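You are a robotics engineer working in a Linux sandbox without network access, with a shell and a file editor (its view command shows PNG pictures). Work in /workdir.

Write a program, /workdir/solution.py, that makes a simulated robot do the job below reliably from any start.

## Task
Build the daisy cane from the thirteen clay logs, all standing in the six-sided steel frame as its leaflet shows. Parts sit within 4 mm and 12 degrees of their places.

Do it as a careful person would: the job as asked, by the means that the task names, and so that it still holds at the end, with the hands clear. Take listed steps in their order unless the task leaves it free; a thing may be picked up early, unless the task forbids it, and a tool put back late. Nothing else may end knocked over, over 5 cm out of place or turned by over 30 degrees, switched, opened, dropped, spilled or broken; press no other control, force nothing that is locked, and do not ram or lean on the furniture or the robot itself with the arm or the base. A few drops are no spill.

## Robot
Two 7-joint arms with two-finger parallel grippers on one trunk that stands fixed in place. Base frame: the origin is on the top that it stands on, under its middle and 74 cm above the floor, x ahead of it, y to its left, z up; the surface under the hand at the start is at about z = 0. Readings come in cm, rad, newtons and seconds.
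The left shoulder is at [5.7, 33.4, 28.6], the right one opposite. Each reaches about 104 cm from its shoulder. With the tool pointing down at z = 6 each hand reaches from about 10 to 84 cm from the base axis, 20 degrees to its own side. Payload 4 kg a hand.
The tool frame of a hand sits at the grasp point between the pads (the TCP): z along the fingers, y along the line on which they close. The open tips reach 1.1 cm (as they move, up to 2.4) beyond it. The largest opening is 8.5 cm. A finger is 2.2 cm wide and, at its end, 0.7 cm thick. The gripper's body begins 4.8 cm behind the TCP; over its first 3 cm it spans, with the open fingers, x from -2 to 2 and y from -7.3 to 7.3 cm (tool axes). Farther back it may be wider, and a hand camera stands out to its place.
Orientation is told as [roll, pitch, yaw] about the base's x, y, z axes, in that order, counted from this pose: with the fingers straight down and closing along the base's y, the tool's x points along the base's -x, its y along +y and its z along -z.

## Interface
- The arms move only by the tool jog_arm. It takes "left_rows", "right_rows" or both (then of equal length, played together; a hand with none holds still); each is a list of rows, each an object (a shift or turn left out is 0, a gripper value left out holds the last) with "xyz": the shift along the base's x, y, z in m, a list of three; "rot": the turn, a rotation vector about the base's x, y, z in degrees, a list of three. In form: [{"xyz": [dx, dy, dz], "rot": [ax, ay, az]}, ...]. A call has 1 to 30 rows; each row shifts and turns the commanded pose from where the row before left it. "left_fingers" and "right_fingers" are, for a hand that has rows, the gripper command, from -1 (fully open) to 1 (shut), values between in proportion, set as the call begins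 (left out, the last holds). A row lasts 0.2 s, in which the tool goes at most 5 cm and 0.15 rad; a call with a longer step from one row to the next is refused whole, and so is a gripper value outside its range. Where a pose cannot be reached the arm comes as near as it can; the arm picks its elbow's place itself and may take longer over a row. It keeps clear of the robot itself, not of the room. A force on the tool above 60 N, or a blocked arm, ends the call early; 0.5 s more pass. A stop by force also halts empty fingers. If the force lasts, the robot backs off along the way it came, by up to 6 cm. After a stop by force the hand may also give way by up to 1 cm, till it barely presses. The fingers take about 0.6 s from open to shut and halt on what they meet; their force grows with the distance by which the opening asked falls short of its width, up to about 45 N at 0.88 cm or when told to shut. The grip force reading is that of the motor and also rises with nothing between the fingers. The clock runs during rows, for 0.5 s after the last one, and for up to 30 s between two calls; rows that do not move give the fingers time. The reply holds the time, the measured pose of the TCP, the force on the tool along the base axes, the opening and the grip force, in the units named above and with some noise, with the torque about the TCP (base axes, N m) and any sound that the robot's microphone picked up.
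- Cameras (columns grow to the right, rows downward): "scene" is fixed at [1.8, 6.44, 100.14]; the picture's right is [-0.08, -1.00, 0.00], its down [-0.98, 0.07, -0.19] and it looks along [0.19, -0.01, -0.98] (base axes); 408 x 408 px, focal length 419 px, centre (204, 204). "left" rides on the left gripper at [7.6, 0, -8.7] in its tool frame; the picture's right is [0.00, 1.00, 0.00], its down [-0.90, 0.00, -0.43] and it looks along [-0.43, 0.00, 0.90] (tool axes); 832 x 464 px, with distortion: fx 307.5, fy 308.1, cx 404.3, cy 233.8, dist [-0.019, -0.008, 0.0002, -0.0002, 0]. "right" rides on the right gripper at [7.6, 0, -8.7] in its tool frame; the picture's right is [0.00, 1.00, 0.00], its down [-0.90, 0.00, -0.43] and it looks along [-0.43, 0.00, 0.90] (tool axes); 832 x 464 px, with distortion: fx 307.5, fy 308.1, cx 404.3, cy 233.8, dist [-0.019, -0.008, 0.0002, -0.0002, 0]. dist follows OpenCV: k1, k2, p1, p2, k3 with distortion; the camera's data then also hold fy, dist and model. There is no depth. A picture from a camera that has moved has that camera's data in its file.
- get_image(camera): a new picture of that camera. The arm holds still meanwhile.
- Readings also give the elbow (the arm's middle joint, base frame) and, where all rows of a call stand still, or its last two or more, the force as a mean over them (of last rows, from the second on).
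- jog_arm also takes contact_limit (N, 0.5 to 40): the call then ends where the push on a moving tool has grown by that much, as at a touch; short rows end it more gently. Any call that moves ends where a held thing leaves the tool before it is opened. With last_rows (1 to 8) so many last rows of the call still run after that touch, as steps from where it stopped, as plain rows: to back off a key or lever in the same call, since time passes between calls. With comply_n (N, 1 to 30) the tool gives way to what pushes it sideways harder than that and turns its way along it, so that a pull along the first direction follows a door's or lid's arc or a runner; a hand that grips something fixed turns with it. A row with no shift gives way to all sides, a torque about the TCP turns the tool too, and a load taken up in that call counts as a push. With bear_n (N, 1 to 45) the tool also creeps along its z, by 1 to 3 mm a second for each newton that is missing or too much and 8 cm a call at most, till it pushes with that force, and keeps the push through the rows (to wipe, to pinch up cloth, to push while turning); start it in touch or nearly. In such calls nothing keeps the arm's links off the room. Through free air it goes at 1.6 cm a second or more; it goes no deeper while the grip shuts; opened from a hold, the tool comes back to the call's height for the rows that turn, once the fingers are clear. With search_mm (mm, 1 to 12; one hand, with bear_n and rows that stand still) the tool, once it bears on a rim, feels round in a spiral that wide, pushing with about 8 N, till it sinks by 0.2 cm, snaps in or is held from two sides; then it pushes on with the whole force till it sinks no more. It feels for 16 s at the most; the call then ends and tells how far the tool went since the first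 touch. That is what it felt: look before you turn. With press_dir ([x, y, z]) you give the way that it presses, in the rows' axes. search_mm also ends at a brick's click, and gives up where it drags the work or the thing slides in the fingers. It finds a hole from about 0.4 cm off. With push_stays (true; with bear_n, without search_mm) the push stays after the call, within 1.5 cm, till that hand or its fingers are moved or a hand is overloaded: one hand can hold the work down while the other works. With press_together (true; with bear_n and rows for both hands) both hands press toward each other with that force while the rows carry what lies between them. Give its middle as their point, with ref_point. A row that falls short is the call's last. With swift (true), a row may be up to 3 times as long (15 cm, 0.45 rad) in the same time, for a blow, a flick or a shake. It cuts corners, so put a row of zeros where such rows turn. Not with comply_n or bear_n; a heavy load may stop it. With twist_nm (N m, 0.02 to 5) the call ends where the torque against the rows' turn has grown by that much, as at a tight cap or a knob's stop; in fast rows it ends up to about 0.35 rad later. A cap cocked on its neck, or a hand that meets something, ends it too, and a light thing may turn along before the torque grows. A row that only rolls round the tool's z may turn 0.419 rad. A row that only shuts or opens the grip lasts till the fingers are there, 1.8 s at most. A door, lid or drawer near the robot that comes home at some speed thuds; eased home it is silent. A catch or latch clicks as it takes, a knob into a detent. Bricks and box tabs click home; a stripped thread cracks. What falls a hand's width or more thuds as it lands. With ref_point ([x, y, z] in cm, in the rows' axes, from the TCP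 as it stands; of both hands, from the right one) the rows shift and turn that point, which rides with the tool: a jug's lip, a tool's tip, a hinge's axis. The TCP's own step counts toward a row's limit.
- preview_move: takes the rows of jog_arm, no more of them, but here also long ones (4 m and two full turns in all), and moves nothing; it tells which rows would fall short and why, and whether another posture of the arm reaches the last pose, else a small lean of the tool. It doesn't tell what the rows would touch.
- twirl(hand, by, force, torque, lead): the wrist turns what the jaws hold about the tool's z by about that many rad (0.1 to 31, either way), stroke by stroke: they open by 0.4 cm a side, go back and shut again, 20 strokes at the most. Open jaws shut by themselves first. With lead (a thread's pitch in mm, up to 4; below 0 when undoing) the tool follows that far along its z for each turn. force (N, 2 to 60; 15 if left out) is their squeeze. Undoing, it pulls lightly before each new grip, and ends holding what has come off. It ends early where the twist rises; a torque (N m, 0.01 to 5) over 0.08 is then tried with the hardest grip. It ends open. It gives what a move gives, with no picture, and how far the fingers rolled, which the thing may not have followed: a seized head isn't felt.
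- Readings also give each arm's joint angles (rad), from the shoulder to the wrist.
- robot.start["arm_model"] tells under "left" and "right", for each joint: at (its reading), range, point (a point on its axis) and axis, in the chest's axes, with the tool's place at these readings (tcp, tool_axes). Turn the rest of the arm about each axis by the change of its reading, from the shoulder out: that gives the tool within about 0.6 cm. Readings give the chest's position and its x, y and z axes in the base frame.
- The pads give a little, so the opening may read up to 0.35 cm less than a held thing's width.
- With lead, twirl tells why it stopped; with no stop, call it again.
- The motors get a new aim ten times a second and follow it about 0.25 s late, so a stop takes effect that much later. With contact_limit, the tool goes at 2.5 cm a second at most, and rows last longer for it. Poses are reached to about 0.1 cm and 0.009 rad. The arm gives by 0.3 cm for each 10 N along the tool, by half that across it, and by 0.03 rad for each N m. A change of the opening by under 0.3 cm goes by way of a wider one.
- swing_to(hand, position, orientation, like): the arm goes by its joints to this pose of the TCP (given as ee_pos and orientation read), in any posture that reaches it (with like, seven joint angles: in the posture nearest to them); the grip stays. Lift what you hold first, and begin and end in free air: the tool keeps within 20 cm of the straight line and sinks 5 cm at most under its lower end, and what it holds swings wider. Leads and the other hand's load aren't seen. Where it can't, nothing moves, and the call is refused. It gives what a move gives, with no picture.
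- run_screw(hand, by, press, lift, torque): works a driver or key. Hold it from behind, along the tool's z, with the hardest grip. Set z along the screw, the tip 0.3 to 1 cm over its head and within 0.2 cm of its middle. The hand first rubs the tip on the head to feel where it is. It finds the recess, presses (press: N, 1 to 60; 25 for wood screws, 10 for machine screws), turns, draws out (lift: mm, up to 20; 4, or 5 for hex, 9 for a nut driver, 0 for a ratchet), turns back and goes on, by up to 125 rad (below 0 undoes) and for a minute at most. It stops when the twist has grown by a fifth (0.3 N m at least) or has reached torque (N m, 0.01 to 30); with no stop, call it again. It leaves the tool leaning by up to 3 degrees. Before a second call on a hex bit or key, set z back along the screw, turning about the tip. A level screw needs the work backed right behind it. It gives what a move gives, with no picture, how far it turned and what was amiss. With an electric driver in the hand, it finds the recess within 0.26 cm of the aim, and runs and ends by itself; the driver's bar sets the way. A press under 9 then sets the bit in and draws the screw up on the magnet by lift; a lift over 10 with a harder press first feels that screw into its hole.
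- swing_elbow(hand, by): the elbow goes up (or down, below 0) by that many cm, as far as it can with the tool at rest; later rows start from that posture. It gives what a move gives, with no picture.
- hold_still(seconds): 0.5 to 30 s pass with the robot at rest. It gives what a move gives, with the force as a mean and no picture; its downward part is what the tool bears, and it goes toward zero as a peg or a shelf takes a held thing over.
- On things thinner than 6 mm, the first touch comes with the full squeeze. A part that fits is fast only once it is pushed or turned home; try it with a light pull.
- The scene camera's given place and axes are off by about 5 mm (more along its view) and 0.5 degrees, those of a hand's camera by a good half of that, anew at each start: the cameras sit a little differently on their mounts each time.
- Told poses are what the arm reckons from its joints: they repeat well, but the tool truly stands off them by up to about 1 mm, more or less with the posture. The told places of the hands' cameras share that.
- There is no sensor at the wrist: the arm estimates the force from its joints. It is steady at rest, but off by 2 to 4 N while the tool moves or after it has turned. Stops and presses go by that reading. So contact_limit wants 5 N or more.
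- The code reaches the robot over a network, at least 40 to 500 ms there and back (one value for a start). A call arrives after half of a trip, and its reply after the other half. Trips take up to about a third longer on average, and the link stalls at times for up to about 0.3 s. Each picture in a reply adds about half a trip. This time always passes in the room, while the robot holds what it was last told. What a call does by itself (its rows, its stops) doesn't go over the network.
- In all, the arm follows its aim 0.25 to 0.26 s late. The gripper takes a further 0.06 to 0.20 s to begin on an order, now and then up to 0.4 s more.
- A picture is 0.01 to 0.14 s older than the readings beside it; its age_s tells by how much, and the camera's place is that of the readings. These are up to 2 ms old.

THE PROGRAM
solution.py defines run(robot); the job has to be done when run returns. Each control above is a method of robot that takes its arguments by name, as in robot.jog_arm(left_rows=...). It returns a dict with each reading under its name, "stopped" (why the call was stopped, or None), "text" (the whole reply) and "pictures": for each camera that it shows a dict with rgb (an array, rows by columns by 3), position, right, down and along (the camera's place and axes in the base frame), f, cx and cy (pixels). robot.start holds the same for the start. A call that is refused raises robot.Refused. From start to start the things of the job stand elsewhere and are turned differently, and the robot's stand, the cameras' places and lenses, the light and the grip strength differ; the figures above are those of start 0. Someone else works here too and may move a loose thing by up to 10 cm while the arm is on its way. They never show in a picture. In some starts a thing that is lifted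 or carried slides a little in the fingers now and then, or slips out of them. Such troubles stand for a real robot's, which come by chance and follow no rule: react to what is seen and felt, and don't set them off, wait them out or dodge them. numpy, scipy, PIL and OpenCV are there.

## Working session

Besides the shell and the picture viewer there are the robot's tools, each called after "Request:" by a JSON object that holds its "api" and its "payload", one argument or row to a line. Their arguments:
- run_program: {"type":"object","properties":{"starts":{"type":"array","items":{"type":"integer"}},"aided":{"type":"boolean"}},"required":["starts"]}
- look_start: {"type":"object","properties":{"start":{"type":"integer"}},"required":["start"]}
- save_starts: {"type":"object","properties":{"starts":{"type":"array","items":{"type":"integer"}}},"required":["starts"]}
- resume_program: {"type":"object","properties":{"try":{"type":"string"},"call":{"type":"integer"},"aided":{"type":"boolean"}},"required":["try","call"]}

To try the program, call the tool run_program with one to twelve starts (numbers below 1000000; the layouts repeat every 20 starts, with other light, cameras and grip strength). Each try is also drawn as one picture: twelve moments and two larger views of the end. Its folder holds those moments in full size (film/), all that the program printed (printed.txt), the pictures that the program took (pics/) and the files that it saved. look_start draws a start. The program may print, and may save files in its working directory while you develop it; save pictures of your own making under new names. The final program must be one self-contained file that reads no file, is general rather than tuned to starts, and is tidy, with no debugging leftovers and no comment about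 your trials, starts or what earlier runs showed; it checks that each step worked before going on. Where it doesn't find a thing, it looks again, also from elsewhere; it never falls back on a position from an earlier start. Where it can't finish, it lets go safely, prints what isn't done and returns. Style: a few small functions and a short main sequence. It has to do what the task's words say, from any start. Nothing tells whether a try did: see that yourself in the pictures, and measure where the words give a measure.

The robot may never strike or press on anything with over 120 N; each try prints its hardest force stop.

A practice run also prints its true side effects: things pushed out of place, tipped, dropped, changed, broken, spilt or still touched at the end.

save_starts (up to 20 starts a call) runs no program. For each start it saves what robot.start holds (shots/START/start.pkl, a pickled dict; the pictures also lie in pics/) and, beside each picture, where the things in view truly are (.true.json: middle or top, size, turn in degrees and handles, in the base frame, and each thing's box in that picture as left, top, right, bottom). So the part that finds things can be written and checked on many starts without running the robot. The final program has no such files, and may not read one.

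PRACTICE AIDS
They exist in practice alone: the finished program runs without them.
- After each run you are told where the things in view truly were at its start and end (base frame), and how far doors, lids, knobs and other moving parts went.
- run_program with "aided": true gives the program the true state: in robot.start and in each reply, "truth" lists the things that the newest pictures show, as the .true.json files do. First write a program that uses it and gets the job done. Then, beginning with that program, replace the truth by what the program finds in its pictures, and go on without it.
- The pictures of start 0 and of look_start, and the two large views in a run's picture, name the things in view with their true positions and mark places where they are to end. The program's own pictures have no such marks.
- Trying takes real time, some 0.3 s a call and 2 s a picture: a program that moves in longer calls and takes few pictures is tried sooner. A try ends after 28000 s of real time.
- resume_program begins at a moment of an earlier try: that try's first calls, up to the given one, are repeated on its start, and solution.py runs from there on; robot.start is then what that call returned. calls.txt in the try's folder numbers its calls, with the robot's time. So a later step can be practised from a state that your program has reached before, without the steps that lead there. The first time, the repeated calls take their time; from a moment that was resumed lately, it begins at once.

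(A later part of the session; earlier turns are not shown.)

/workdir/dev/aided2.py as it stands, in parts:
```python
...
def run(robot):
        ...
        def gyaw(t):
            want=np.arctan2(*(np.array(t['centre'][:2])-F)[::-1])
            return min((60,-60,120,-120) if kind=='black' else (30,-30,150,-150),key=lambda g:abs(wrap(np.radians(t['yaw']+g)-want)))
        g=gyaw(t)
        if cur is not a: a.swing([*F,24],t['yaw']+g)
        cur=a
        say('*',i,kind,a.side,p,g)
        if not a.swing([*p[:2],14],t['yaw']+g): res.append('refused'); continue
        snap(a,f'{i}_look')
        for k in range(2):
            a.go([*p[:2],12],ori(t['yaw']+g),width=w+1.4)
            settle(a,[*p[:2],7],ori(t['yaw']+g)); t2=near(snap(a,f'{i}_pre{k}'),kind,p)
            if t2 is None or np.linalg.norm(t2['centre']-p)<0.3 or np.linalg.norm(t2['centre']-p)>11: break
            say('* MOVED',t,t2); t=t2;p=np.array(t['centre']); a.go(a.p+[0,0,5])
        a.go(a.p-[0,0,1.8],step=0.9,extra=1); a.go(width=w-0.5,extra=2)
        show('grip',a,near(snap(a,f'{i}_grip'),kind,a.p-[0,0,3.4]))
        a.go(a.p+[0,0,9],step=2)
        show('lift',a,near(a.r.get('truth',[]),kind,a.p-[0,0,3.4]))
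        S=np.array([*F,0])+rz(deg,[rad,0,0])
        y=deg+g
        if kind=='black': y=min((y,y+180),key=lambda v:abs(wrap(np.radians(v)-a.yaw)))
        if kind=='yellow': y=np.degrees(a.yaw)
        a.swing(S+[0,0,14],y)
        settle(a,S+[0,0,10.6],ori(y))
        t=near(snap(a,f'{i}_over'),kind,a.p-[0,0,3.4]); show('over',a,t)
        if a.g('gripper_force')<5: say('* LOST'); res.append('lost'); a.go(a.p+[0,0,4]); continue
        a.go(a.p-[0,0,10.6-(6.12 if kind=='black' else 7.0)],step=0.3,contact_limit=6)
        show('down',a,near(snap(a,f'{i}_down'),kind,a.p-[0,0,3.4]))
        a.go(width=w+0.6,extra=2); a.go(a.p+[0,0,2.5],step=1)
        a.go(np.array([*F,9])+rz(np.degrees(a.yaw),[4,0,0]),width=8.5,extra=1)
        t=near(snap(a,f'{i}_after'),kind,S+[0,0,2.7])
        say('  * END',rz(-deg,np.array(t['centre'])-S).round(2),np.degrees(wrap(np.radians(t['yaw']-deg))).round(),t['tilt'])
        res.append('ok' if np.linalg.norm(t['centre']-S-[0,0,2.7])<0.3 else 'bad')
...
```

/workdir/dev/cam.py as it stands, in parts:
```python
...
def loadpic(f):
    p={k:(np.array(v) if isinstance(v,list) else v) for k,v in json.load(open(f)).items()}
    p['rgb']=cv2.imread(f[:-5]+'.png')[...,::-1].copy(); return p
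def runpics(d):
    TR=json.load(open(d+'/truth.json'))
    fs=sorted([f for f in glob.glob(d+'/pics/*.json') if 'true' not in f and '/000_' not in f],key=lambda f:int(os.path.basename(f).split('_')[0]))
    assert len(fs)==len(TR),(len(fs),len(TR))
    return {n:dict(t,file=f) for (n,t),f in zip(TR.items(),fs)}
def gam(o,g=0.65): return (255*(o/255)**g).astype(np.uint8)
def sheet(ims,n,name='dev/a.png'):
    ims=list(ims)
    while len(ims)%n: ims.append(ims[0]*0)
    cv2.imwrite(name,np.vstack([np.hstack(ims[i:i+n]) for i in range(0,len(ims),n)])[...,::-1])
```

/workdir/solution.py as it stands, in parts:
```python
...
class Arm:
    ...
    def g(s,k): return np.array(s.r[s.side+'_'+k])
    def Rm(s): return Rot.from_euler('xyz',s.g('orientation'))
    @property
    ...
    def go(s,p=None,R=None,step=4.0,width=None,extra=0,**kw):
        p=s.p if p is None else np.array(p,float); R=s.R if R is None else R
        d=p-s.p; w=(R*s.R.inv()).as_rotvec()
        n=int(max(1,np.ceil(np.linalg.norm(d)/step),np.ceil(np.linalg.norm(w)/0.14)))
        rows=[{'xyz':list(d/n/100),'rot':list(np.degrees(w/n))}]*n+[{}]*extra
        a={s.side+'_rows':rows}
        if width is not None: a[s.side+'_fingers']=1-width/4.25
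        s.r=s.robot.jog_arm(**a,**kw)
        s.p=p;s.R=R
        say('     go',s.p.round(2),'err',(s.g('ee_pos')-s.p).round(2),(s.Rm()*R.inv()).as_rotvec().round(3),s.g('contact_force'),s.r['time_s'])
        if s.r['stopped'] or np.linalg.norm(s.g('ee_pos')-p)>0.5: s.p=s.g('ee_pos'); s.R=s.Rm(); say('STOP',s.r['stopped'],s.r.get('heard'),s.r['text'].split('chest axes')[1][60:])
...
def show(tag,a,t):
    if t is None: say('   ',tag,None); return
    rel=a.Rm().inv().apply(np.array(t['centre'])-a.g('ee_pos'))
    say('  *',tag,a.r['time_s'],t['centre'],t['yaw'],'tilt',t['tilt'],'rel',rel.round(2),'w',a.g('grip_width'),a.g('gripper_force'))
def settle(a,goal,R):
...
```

View /workdir/start0/pics/000_scene.png

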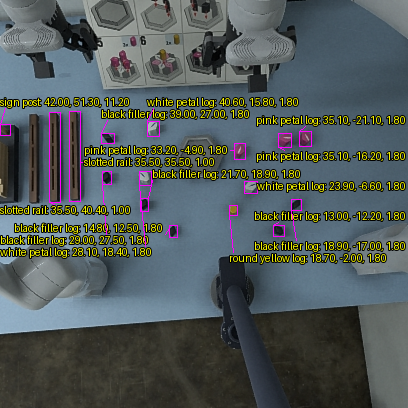

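```bash
cd /workdir; python -c "
import sys; sys.path.insert(0,'dev')
from cam import *
R=runpics('runs/006_start4')
print(list(R))
ims=[loadpic(R[n]['file'])['rgb'] for n in ('survey_left','survey_right','7_pre0','7_grip','10_over','12_after')]
sheet([gam(i) for i in ims],2)
"; cat runs/006_start4/log.txt | grep '\*' | head -120
```

```text
['survey_right', 'survey_left', 'cal_right_0', 'cal_right_1', 'cal_right_2', 'cal_right_3', 'cal_right_4', 'cal_left_0', 'cal_left_1', 'cal_left_2', 'cal_left_3', 'cal_left_4', '0_look', '0_pre0', '0_grip', '0_over', '0_down', '0_after', '1_look', '1_pre0', '1_grip', '1_over', '1_down', '1_after', '2_look', '2_pre0', '2_grip', '2_over', '2_down', '2_after', '3_look', '3_pre0', '3_grip', '3_over', '3_down', '3_after', '4_look', '4_pre0', '4_grip', '4_over', '4_down', '4_after', '5_look', '5_pre0', '5_grip', '5_over', '5_down', '5_after', '6_look', '6_pre0', '6_grip', '6_over', '6_down', '6_after', '7_look', '7_pre0', '7_grip', '7_over', '7_down', '7_after', '8_look', '8_pre0', '8_grip', '8_over', '8_down', '8_after', '9_look', '9_pre0', '9_grip', '9_over', '9_down', '9_after', '10_look', '10_pre0', '10_grip', '10_over', '10_down', '10_after', '11_look', '11_pre0', '11_grip', '11_over', '11_down', '11_after', '12_look', '12_pre0', '12_grip', '12_over', '12_down', '12_after']
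* 0 black left [41.1  5.   1.8] 60
  * grip 131.1 [41.2, 5.0, 1.8] 30.0 tilt 0 rel [-0.02 -0.09 -3.38] w 1.48 12.1
  * lift 133.0 [41.2, 5.0, 10.8] 30.0 tilt 0 rel [ 0.03 -0.06 -3.44] w 1.48 11.4
  * over 135.3 [36.1, 1.7, 7.2] 29.0 tilt 0 rel [-0.08 -0.02 -3.43] w 1.44 12.5
  * down 139.2 [36.1, 1.7, 2.7] 29.0 tilt 0 rel [-0.08 -0.05 -3.39] w 1.44 11.8
  * END [-0.02 -0.08  2.7 ] -1.0 0
* 1 black right [30.  10.3  1.8] 120
  * grip 175.0 [30.0, 10.3, 1.8] 13.0 tilt 0 rel [ 0.01 -0.   -3.43] w 1.48 11.5
  * lift 176.9 [30.0, 10.3, 10.8] 13.0 tilt 0 rel [-0.01  0.01 -3.42] w 1.48 11.7
  * over 181.2 [36.1, -1.8, 7.2] -30.0 tilt 0 rel [-0.01 -0.05 -3.41] w 1.48 12.2
  * down 185.1 [36.1, -1.8, 2.7] -30.0 tilt 0 rel [-0.04 -0.02 -3.43] w 1.48 11.8
  * END [ 0.03 -0.01  2.7 ] 0.0 0
* 2 black right [ 42.6 -14.5   1.8] 120
  * grip 207.1 [42.6, -14.5, 1.8] 141.0 tilt 1 rel [-0.04 -0.01 -3.44] w 1.48 12.5
  * lift 209.0 [42.6, -14.4, 10.8] 141.0 tilt 1 rel [-0.09 -0.01 -3.47] w 1.48 11.9
  * over 214.5 [33.0, -3.5, 7.2] 90.0 tilt 1 rel [-0.05 -0.02 -3.47] w 1.48 12.3
  * down 218.4 [33.0, -3.5, 2.7] 90.0 tilt 1 rel [-0.04  0.01 -3.44] w 1.48 12.0
  * END [-0.05  0.    2.7 ] -180.0 0
* 3 black right [29.3 18.4  1.8] -60
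  * grip 239.1 [29.2, 18.4, 1.8] 179.0 tilt 1 rel [ 0.06  0.02 -3.43] w 1.48 11.7
  * lift 241.1 [29.2, 18.4, 10.8] 179.0 tilt 1 rel [ 0.09  0.04 -3.45] w 1.48 12.4
  * over 246.3 [29.9, -1.7, 7.2] -149.0 tilt 1 rel [ 0.05 -0.02 -3.38] w 1.48 12.1
  * down 250.2 [29.9, -1.7, 2.7] -149.0 tilt 1 rel [ 0.07  0.   -3.42] w 1.48 11.7
  * END [-0.07 -0.16  2.7 ] 1.0 0
* 4 black left [ 16.8 -14.    1.8] -120
  * grip 288.0 [16.8, -14.0, 1.8] -45.0 tilt 0 rel [-0.01  0.03 -3.45] w 1.48 12.4
  * lift 289.9 [16.8, -14.1, 10.8] -45.0 tilt 0 rel [ 0.01  0.11 -3.42] w 1.48 12.0
  * over 292.9 [30.0, 1.8, 7.1] -31.0 tilt 0 rel [-0.09  0.04 -3.45] w 1.48 12.1
  * down 296.8 [30.0, 1.7, 2.7] -31.0 tilt 0 rel [-0.05  0.06 -3.45] w 1.48 11.9
  * END [-0.1   0.03  2.7 ] 179.0 0
* 5 black right [ 38.7 -26.1   1.8] -120
  * grip 328.4 [38.7, -26.0, 1.8] 63.0 tilt 1 rel [-0.04  0.07 -3.4 ] w 1.52 11.5
  * lift 330.4 [38.7, -26.1, 10.9] 63.0 tilt 1 rel [ 0.01  0.01 -3.38] w 1.52 11.2
  * over 337.3 [33.1, 3.6, 7.2] 82.0 tilt 1 rel [-0.02  0.1  -3.39] w 1.52 11.0
  * down 341.8 [33.0, 3.5, 2.8] 87.0 tilt 2 rel [-0.03 -0.05 -3.33] w 1.48 12.1
  * END [-0.05 -0.    2.7 ] -1.0 0
* 6 white right [35.1 13.9  1.8] -30
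  * grip 368.4 [35.1, 13.8, 1.8] 167.0 tilt 0 rel [-0.06  0.05 -3.35] w 2.16 12.3
  * lift 370.3 [35.1, 13.7, 10.8] 167.0 tilt 0 rel [-0.08  0.08 -3.38] w 2.16 12.3
  * over 386.2 [34.1, 2.1, 7.3] 61.0 tilt 0 rel [-0.06  0.08 -3.31] w 2.16 12.7
  * down 389.6 [34.1, 2.1, 3.7] 61.0 tilt 0 rel [-0.12  0.08 -3.36] w 2.16 12.6
  * END [-0.38 -0.1   2.7 ] -3.0 0
* 7 white left [46.9  8.3  1.8] -30
  * grip 411.4 [46.9, 8.3, 1.8] 83.0 tilt 0 rel [ 0.01 -0.01 -3.41] w 2.16 12.7
  * lift 413.3 [46.9, 8.3, 10.9] 83.0 tilt 0 rel [ 0.01 -0.   -3.37] w 2.16 13.2
  * over 427.0 [34.4, -2.0, 7.2] -60.0 tilt 0 rel [-0.07  0.19 -3.41] w 2.16 12.5
  * down 430.3 [34.3, -2.0, 3.6] -60.0 tilt 0 rel [-0.04  0.08 -3.42] w 2.16 12.1
  * END [-0.2  0.   2.7] -2.0 0
* 8 white right [ 43.1 -20.7   1.8] -150
  * grip 467.0 [43.1, -20.7, 1.8] 55.0 tilt 0 rel [ 0.    0.01 -3.36] w 2.16 12.3
  * lift 468.9 [43.2, -20.7, 10.9] 55.0 tilt 0 rel [ 0.01  0.07 -3.38] w 2.16 12.2
  * over 475.2 [30.5, 0.1, 7.3] 180.0 tilt 0 rel [-0.05  0.13 -3.3 ] w 2.16 12.6
  * down 478.5 [30.5, 0.1, 3.6] 180.0 tilt 0 rel [-0.05  0.11 -3.4 ] w 2.16 11.9
  * END [ 0.  -0.1  2.7] 0.0 0
* 9 pink left [31.5 -9.5  1.8] -30
  * grip 531.0 [31.6, -9.4, 1.8] -21.0 tilt 0 rel [ 0.02  0.05 -3.43] w 2.16 12.0
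  * lift 532.9 [31.7, -9.5, 10.8] -21.0 tilt 0 rel [ 0.07  0.09 -3.45] w 2.16 11.9
  * over 536.5 [35.5, 0.0, 7.2] 1.0 tilt 0 rel [ 0.09  0.03 -3.3 ] w 2.16 11.9
  * down 539.8 [35.5, 0.0, 3.5] 1.0 tilt 0 rel [ 0.1   0.09 -3.41] w 2.16 12.5
  * END [0.08 0.   2.7 ] -1.0 0
* 10 pink left [20.1 -1.7  1.8] -30
  * grip 565.0 [20.2, -1.8, 1.8] -132.0 tilt 0 rel [-0.06  0.13 -3.39] w 2.16 12.1
  * lift 566.9 [20.1, -1.8, 10.9] -132.0 tilt 1 rel [ 0.04  0.14 -3.4 ] w 2.16 12.5
  * over 577.2 [31.8, 2.1, 7.2] 120.0 tilt 0 rel [ 0.02 -0.01 -3.36] w 2.16 11.9
  * down 580.5 [31.8, 2.1, 3.6] 120.0 tilt 0 rel [ 0.02 -0.06 -3.34] w 2.16 12.3
  * END [-0.   -0.01  2.7 ] 0.0 0
* 11 pink left [ 35.9 -17.2   1.8] 150
  * grip 603.0 [35.9, -17.2, 1.8] 121.0 tilt 0 rel [ 0.   -0.01 -3.42] w 2.16 12.0
  * lift 604.9 [35.9, -17.2, 10.8] 121.0 tilt 0 rel [ 0.07 -0.   -3.37] w 2.16 11.8
  * over 619.2 [31.9, -2.2, 7.2] -120.0 tilt 0 rel [ 0.05 -0.18 -3.43] w 2.16 11.7
  * down 622.5 [31.9, -2.2, 3.5] -120.0 tilt 0 rel [ 0.06 -0.13 -3.44] w 2.16 12.5
  * END [-0.31 -0.05  2.7 ] 1.0 0
* 12 yellow left [ 30.6 -13.9   1.8] -30
  * grip 648.2 [30.6, -13.9, 1.8] -66.0 tilt 0 rel [-0.    0.03 -3.42] w 1.8 12.3
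  * lift 650.2 [30.7, -13.8, 10.8] -66.0 tilt 0 rel [-0.07  0.05 -3.43] w 1.8 12.4
  * over 654.1 [33.1, 0.1, 7.1] -66.0 tilt 0 rel [-0.08  0.09 -3.43] w 1.8 12.2
  * down 656.2 [33.1, -0.1, 6.1] -66.0 tilt 0 rel [-0.02  0.07 -3.42] w 1.8 11.7
  * END [ 0.1 -0.1  2.7] -80.0 0
```

View /workdir/dev/a.png

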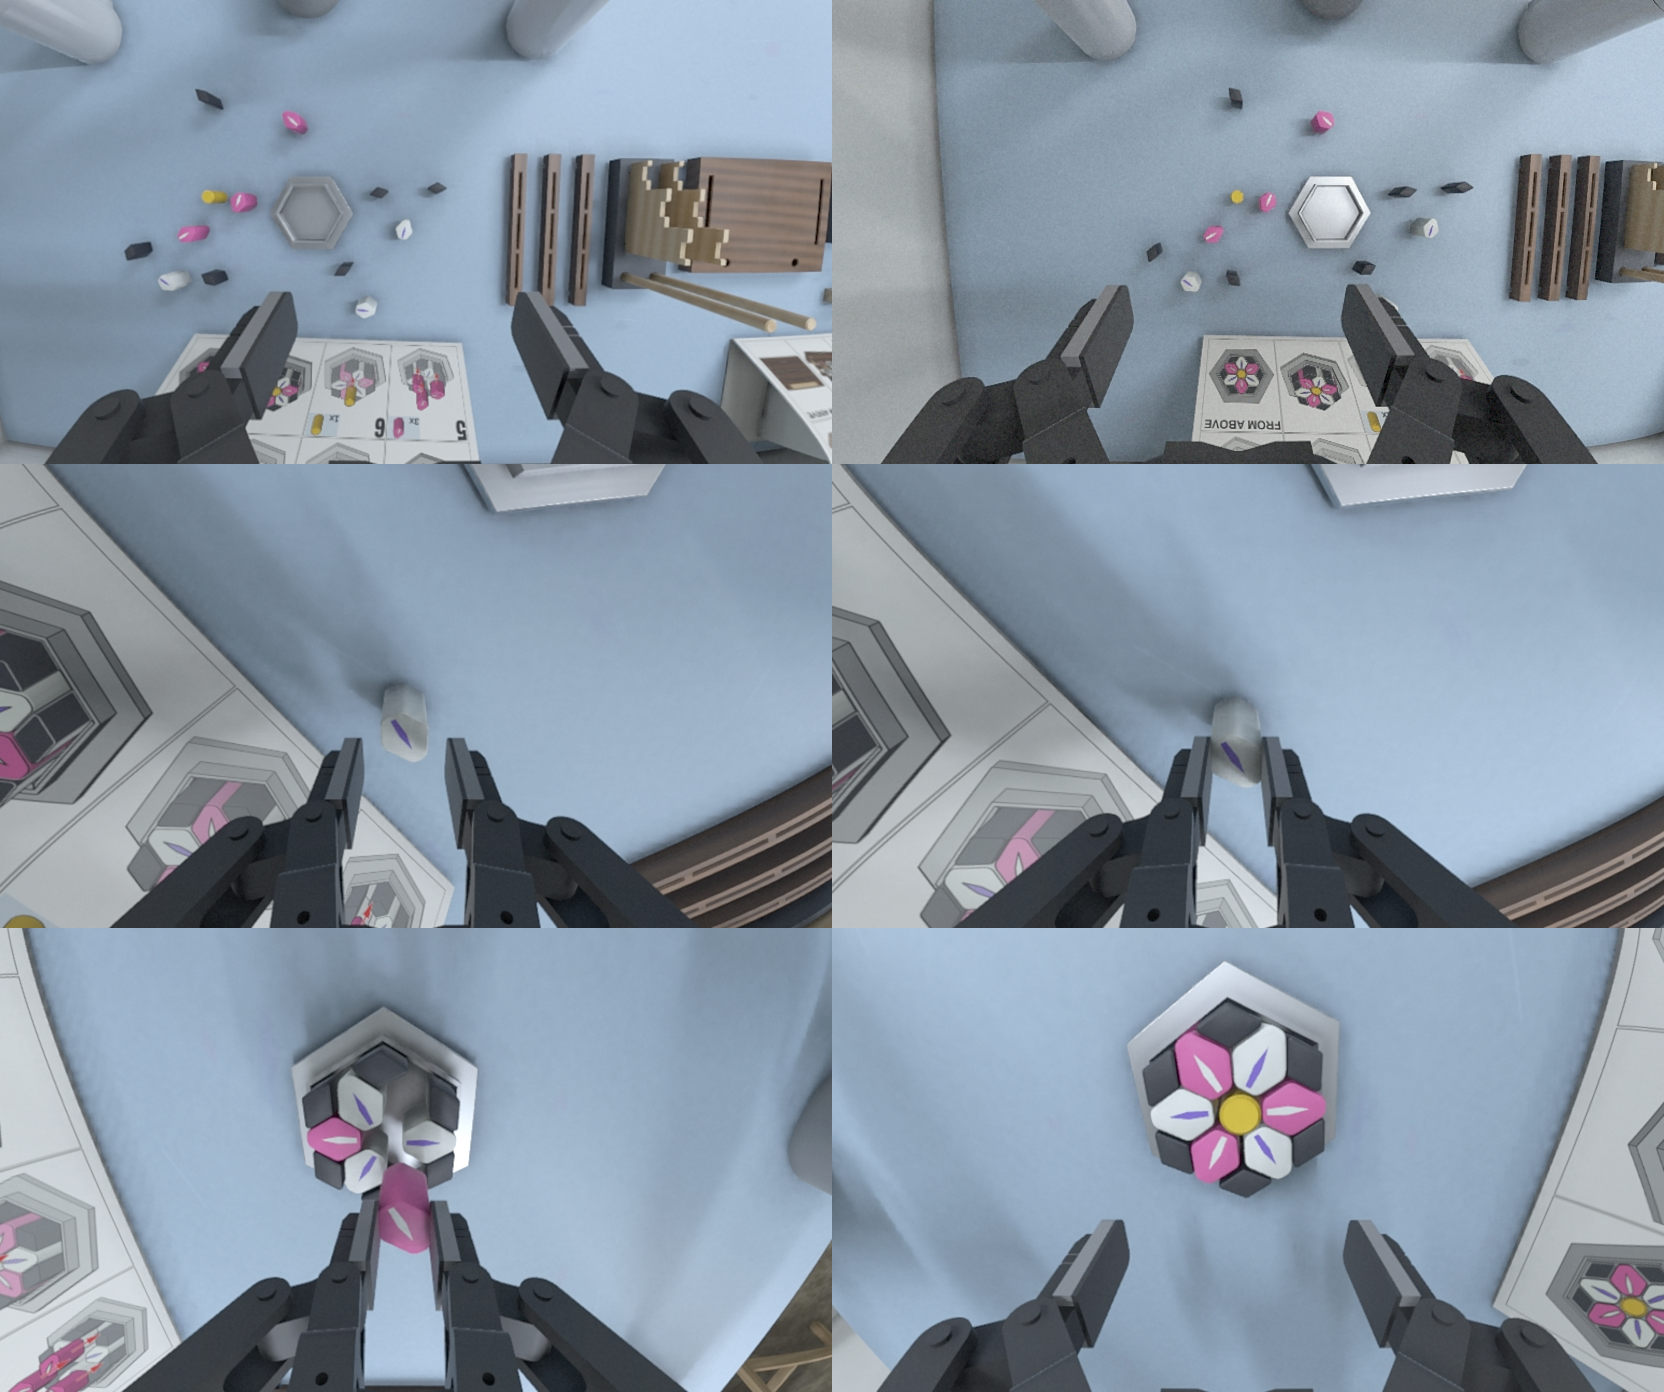

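```bash
cd /workdir; python -c "
import pickle,numpy as np
s=pickle.load(open('shots/0/start.pkl','rb'))
m=s['arm_model']['right']
print(m.keys() if isinstance(m,dict) else m)
print([j['range'] for j in m['joints']] if 'joints' in m else m)
"
cat > dev/wrap.py <<'EOF'


# ---- dev wrapper ----
import json as _json, sys as _sys, time as _time
_LOG = open('log.txt', 'w'); _CALLS = open('calls.jsonl', 'w')
def say(*a): print(f'[{_Spy.n}]', *a, file=_LOG, flush=True)
class _Spy:
    n = 0; truth = None
    def __init__(s, robot):
        s._r = robot; s.Refused = robot.Refused; s.start = robot.start; _Spy.truth = robot.start.get('truth')
    def __getattr__(s, name):
        def call(**kw):
            f = _sys._getframe(1); stack = []
            while f and f.f_code.co_name != 'run': stack.append(f.f_code.co_name); f = f.f_back
            try: r = getattr(s._r, name)(**kw)
            except s.Refused as e:
                say('REFUSED', name, stack, {k: np.round(v, 2).tolist() for k, v in kw.items() if k in ('position', 'orientation')}, str(e)[:150]); raise
            _Spy.n += 1; _Spy.truth = r.get('truth')
            side = kw.get('hand') or kw.get('camera') or ('left' if 'left_rows' in kw else 'right')
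            rec = dict(n=_Spy.n, call=name, side=side, stack=stack, tag=globals().get('TAG'), t=r.get('time_s'), stopped=r.get('stopped'), heard=r.get('heard'), truth=r.get('truth'),
                       state={k[len(side) + 1:]: v for k, v in r.items() if k.startswith(side + '_')})
            print(_json.dumps(rec, default=lambda o: np.asarray(o).tolist()), file=_CALLS, flush=True)
            if r.get('stopped') or r.get('heard'): say('STOP', name, stack, r.get('stopped'), r.get('heard'), rec['state'].get('ee_pos'))
            return r
        return call
_run = run
def run(robot):
    _run(_Spy(robot)); say('cpu', round(_time.process_time()))
EOF
cat > dev/aided3.py <<'EOF'
import numpy as np
from scipy.spatial.transform import Rotation
inv=np.linalg.inv; norm=np.linalg.norm
def pose(xyz=(0,0,0), yaw=0., pitch=0., roll=0.):
    T=np.eye(4); T[:3,:3]=Rotation.from_euler('xyz',[roll,pitch,yaw],degrees=True).as_matrix(); T[:3,3]=xyz; return T
def up(z): return pose((0,0,z))
def carry(T,P): return np.asarray(P)@T[:3,:3].T+T[:3,3]
def heading(v): return np.degrees(np.arctan2(v[1],v[0]))
def wrap(a,p=360): return (a+p/2)%p-p/2
class Arm:
    def __init__(s,robot,side):
        s.robot,s.side,s.sign=robot,side,1 if side=='left' else -1
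        s.reply=robot.start; s.aim=s.pose(); s.shoulder=np.array([6,33*s.sign,28.6])
    def read(s,k): return np.array(s.reply[f'{s.side}_{k}'])
    def pose(s): return pose(s.read('ee_pos'),*np.degrees(s.read('orientation'))[::-1])
    def posture(s,goal):
        w=carry(goal,[0,0,31])-s.shoulder
        j4=np.arccos(np.clip((w@w-42.1**2-31.4**2)/(2*42.1*31.4),-1,1))
        j2=np.arctan2(norm(w[:2]),w[2])-np.arctan2(31.4*np.sin(j4),42.1+31.4*np.cos(j4))
        roll=np.clip(np.radians(wrap(180+s.sign*(heading(w)-heading(goal[:,0])))),-2.9,2.9)
        return np.array([-s.sign*np.radians(heading(w)),j2,0,j4,0,np.pi-j2-j4,roll])
    def done(s,reply,goal):
        s.reply=reply; ok=not reply['stopped'] and norm((s.pose()-goal)[:3,3])<0.5
        s.aim=goal if ok else s.pose()
        if not ok: say('short',(s.pose()-goal)[:3,3].round(2))
        return ok
    def swing(s,goal):
        try: return s.done(s.robot.swing_to(hand=s.side,position=goal[:3,3].tolist(),orientation=Rotation.from_matrix(goal[:3,:3]).as_euler('xyz').tolist(),like=s.posture(goal).tolist()),goal)
        except s.robot.Refused: return False
    def jog(s,goal=None,step=3.,width=None,**kw):
        goal=s.aim if goal is None else goal
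        d=(goal-s.aim)[:3,3]; w=Rotation.from_matrix((goal@inv(s.aim))[:3,:3]).as_rotvec(degrees=True)
        n=int(min(28,max(norm(d)/step,norm(w)/8)))+1
        kw[s.side+'_rows']=[{'xyz':(d/n/100).tolist(),'rot':(w/n).tolist()}]*n+[{}]
        if width is not None: kw[s.side+'_fingers']=1-width/4.25
        return s.done(s.robot.jog_arm(**kw),goal)
    def settle(s,goal):
        ok=s.jog(goal)
        for i in range(3):
            e=(goal-s.pose())[:3,3]
            if not ok or norm(e[:2])<0.035: break
            ok=s.jog(pose(0.8*e)@s.aim)
        return ok
    def look(s,tag):
        global TAG
        TAG=tag; s.jog(); s.robot.get_image(camera=s.side)
def hover(p,z,yaw,tilt=25): return pose([*p[:2],z],yaw,tilt)@pose([7.6,0,-8.7])
def near(kind,p):
    c=[t for t in _Spy.truth if kind in t['name']]
    return min(c,key=lambda t:norm(np.array(t['centre'])-p)) if c else None
def show(tag,a,kind):
    t=near(kind,carry(a.pose(),[0,0,-3.4]))
    if t: say('   ',tag,a.reply['time_s'],'rel',carry(inv(a.pose()),t['centre']).round(2),round(wrap(t['yaw']-heading(a.pose()[:,0]))),'tilt',t['tilt'],'w',a.read('grip_width'),a.read('gripper_force'))
    else: say('   ',tag,None)
KIND={'black':(1.48,(60,120,240,300),1.0,pose([-.5,0,4.3]),pose([0,0,.03])),
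      'white':(2.78,(90,270),0.8,pose([-.1,0,4.3],0,4),pose([.1,0,.1],0,4)),
      'pink':(2.16,(30,150,210,330),0.6,up(4.3),up(.72)),
      'yellow':(1.8,range(0,360,30),0.6,up(4.3),up(.72))}
def run(robot):
    arms=[Arm(robot,'right'),Arm(robot,'left')]
    def park(a): a.swing(pose([52,33*a.sign,42],180))
    for a in arms: a.jog(pose([min(a.aim[0,3],45),a.aim[1,3],40]))
    for a in sorted(arms,key=lambda a:-abs(a.aim[1,3])): park(a)
    logs=[]
    for a in arms:
        a.swing(hover([36,10*a.sign],50,0,22)); a.look('survey')
        logs+=[t for t in _Spy.truth if 'log' in t['name'] and all(norm(np.subtract(t['centre'],q['centre']))>1 for q in logs)]
        F=np.array([*near('frame',[30,0,0])['centre'][:2],0])
        b=heading(F-a.shoulder)
        for y,t,d in ((20,0,4),(100,0,0),(180,-20,-1),(260,0,0),(340,0,4)):
            a.swing(pose(F,b+y)@pose([d,0,10],0,t)); a.look('cal')
        a.jog(up(8)@a.aim)
        if a is arms[0]: park(a)
    cur=a
    plan=[('black',d,3.555) for d in (30,-30,-90,-150,150,90)]+[('white',d,2.41) for d in (60,-60,180)]+[('pink',d,2.41) for d in (0,120,-120)]+[('yellow',0,0)]
    res=[]
    for i,(kind,deg,rad) in enumerate(plan):
        w,gs,depth,entry,release=KIND[kind]
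        c=[t for t in logs if kind in t['name']]
        if not c: res.append('none'); continue
        t=min(c,key=lambda t:norm(t['centre']-F)); logs.remove(t); p=np.array(t['centre'])
        a=min(arms,key=lambda a:abs(norm((p-a.shoulder)[:2])-47)-(10 if a is cur else 0))
        if cur is not a: park(cur); a.swing(pose(F+[0,0,25],180))
        cur=a; S=pose(F,deg)@pose([rad,0,2.7])
        for k in range(3):
            a.swing(hover(p,24,heading(F-p))); a.look(f'{i}_look')
            t=near(kind,p); p=np.array(t['centre']); L=pose(p,t['yaw'])
            def cost(g):
                H=L@pose(yaw=g); o=np.array([q['centre'] for q in logs]+[[99,99,0]])
                f=carry(H,[[x,y*(w/2+1.1),0] for x in(-1,0,1) for y in(-1,1)])
                return -np.cos(np.radians(t['yaw']+g-heading(p-F)))+3*max(0,1.5-norm(f[:,None]-o,axis=2).min())
            g=min(gs,key=cost); G=pose([0,0,4.2-depth],g)
            if kind=='pink': G=G@pose([0,0.065*np.sign(np.sin(np.radians(g))),0])
            say('*',i,kind,a.side,p,g)
            ok=a.swing(up(8)@L@G)
            if not ok: break
            a.jog(up(2)@L@G,width=w+1.0); a.settle(a.aim); a.look(f'{i}_pre')
            t2=near(kind,p)
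            if t2 and norm(t2['centre']-p)<0.3: break
            say('MOVED',p,t2 and t2['centre']); a.jog(up(7)@a.aim); a.jog(width=8.5)
        if not ok: res.append('refused'); continue
        a.jog(up(-2)@a.aim,step=.7); a.jog(width=w-.5); a.look(f'{i}_grip'); show('grip',a,kind)
        a.jog(up(7.5)@a.aim,step=2); show('lift',a,kind)
        turns={'black':(0,180),'yellow':range(0,360,30)}.get(kind,(0,))
        G=min((pose(yaw=y)@G for y in turns),key=lambda G:abs(a.posture(S@G)[6]-a.posture(a.aim)[6]))
        a.swing(up(2.5)@S@entry@G); show('swung',a,kind)
        a.settle(S@entry@G); a.look(f'{i}_over'); show('over',a,kind)
        if a.read('gripper_force')<5: say('LOST'); res.append('lost'); a.jog(up(4)@a.aim,width=8.5); continue
        ok=a.jog(pose((S@(release-entry)@G)[:3,3])@a.aim,step=.3,contact_limit=6); show('down',a,kind)
        if not ok:
            a.look(f'{i}_stuck')
            for dx,dy in ((.1,0),(0,.1),(-.1,0),(0,-.1)):
                if (a.pose()-S@release@G)[2,3]<0.25: break
                a.jog(up(.3)@a.aim); H=S@pose([dx,dy,0])@release@G; a.jog(up((a.aim-H)[2,3])@H); a.jog(H,step=.3,contact_limit=6); show('down',a,kind)
        a.jog(width=w+.5); a.jog(up(3)@a.aim,step=1); a.jog(up(2)@a.aim,width=8.5)
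        H=pose(F,heading(a.aim[:,0]))
        a.jog(H@pose([3.6,-3,9.5])); a.look(f'{i}_insa'); a.jog(H@pose([3.6,3,9.5])); a.look(f'{i}_insb')
        t=near(kind,S[:3,3]); e=carry(inv(S),t['centre'])
        say('   END',kind,e.round(2),round(wrap(t['yaw']-deg,180)),t['tilt'])
        res.append('ok' if norm(e)<0.3 else 'bad')
        a.jog(up(5)@a.aim)
    for kind,deg,rad in plan:
        S=pose(F,deg)@pose([rad,0,2.7]); t=near(kind,S[:3,3])
        if t: say('FINAL',kind,carry(inv(S),t['centre']).round(2),round(wrap(t['yaw']-deg,180)),t['tilt'])
    park(cur); print(' '.join(res))
EOF
cat dev/aided3.py dev/wrap.py > solution.py; python -c "import solution"
```

```text
dict_keys(['at', 'range', 'point', 'axis', 'slides', 'tcp', 'tool_axes'])
{'at': [0.7107, 0.28658, -0.05149, 1.40831, 0.01484, 1.44862, 2.37696], 'range': [[-3.05433, 3.05433], [-2.19911, 2.19911], [-3.05433, 3.05433], [0.03491, 2.53073], [-3.05433, 3.05433], [-2.04204, 2.04204], [-3.05433, 3.05433]], 'point': [[6.0, -33.0, -12.83], [6.35, -33.41, 0.0], [11.27, -30.01, 20.18], [15.34, -25.67, 40.37], [29.87, -10.93, 37.81], [37.46, -3.66, 36.5], [37.43, -3.67, 19.76]], 'axis': [[0.0, 0.0, 1.0], [-0.6523, 0.7579, 0.0], [-0.2142, -0.1844, -0.9592], [-0.6889, 0.7247, 0.0145], [-0.718, -0.685, 0.1234], [-0.6903, 0.7235, -0.0002], [0.001, 0.0012, 1.0]], 'slides': [False, False, False, False, False, False, False], 'tcp': [37.42, -3.69, 5.55], 'tool_axes': [[-1.0, 0.0028, 0.001], [0.0028, 1.0, -0.0012], [-0.001, -0.0012, -1.0]]}
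```

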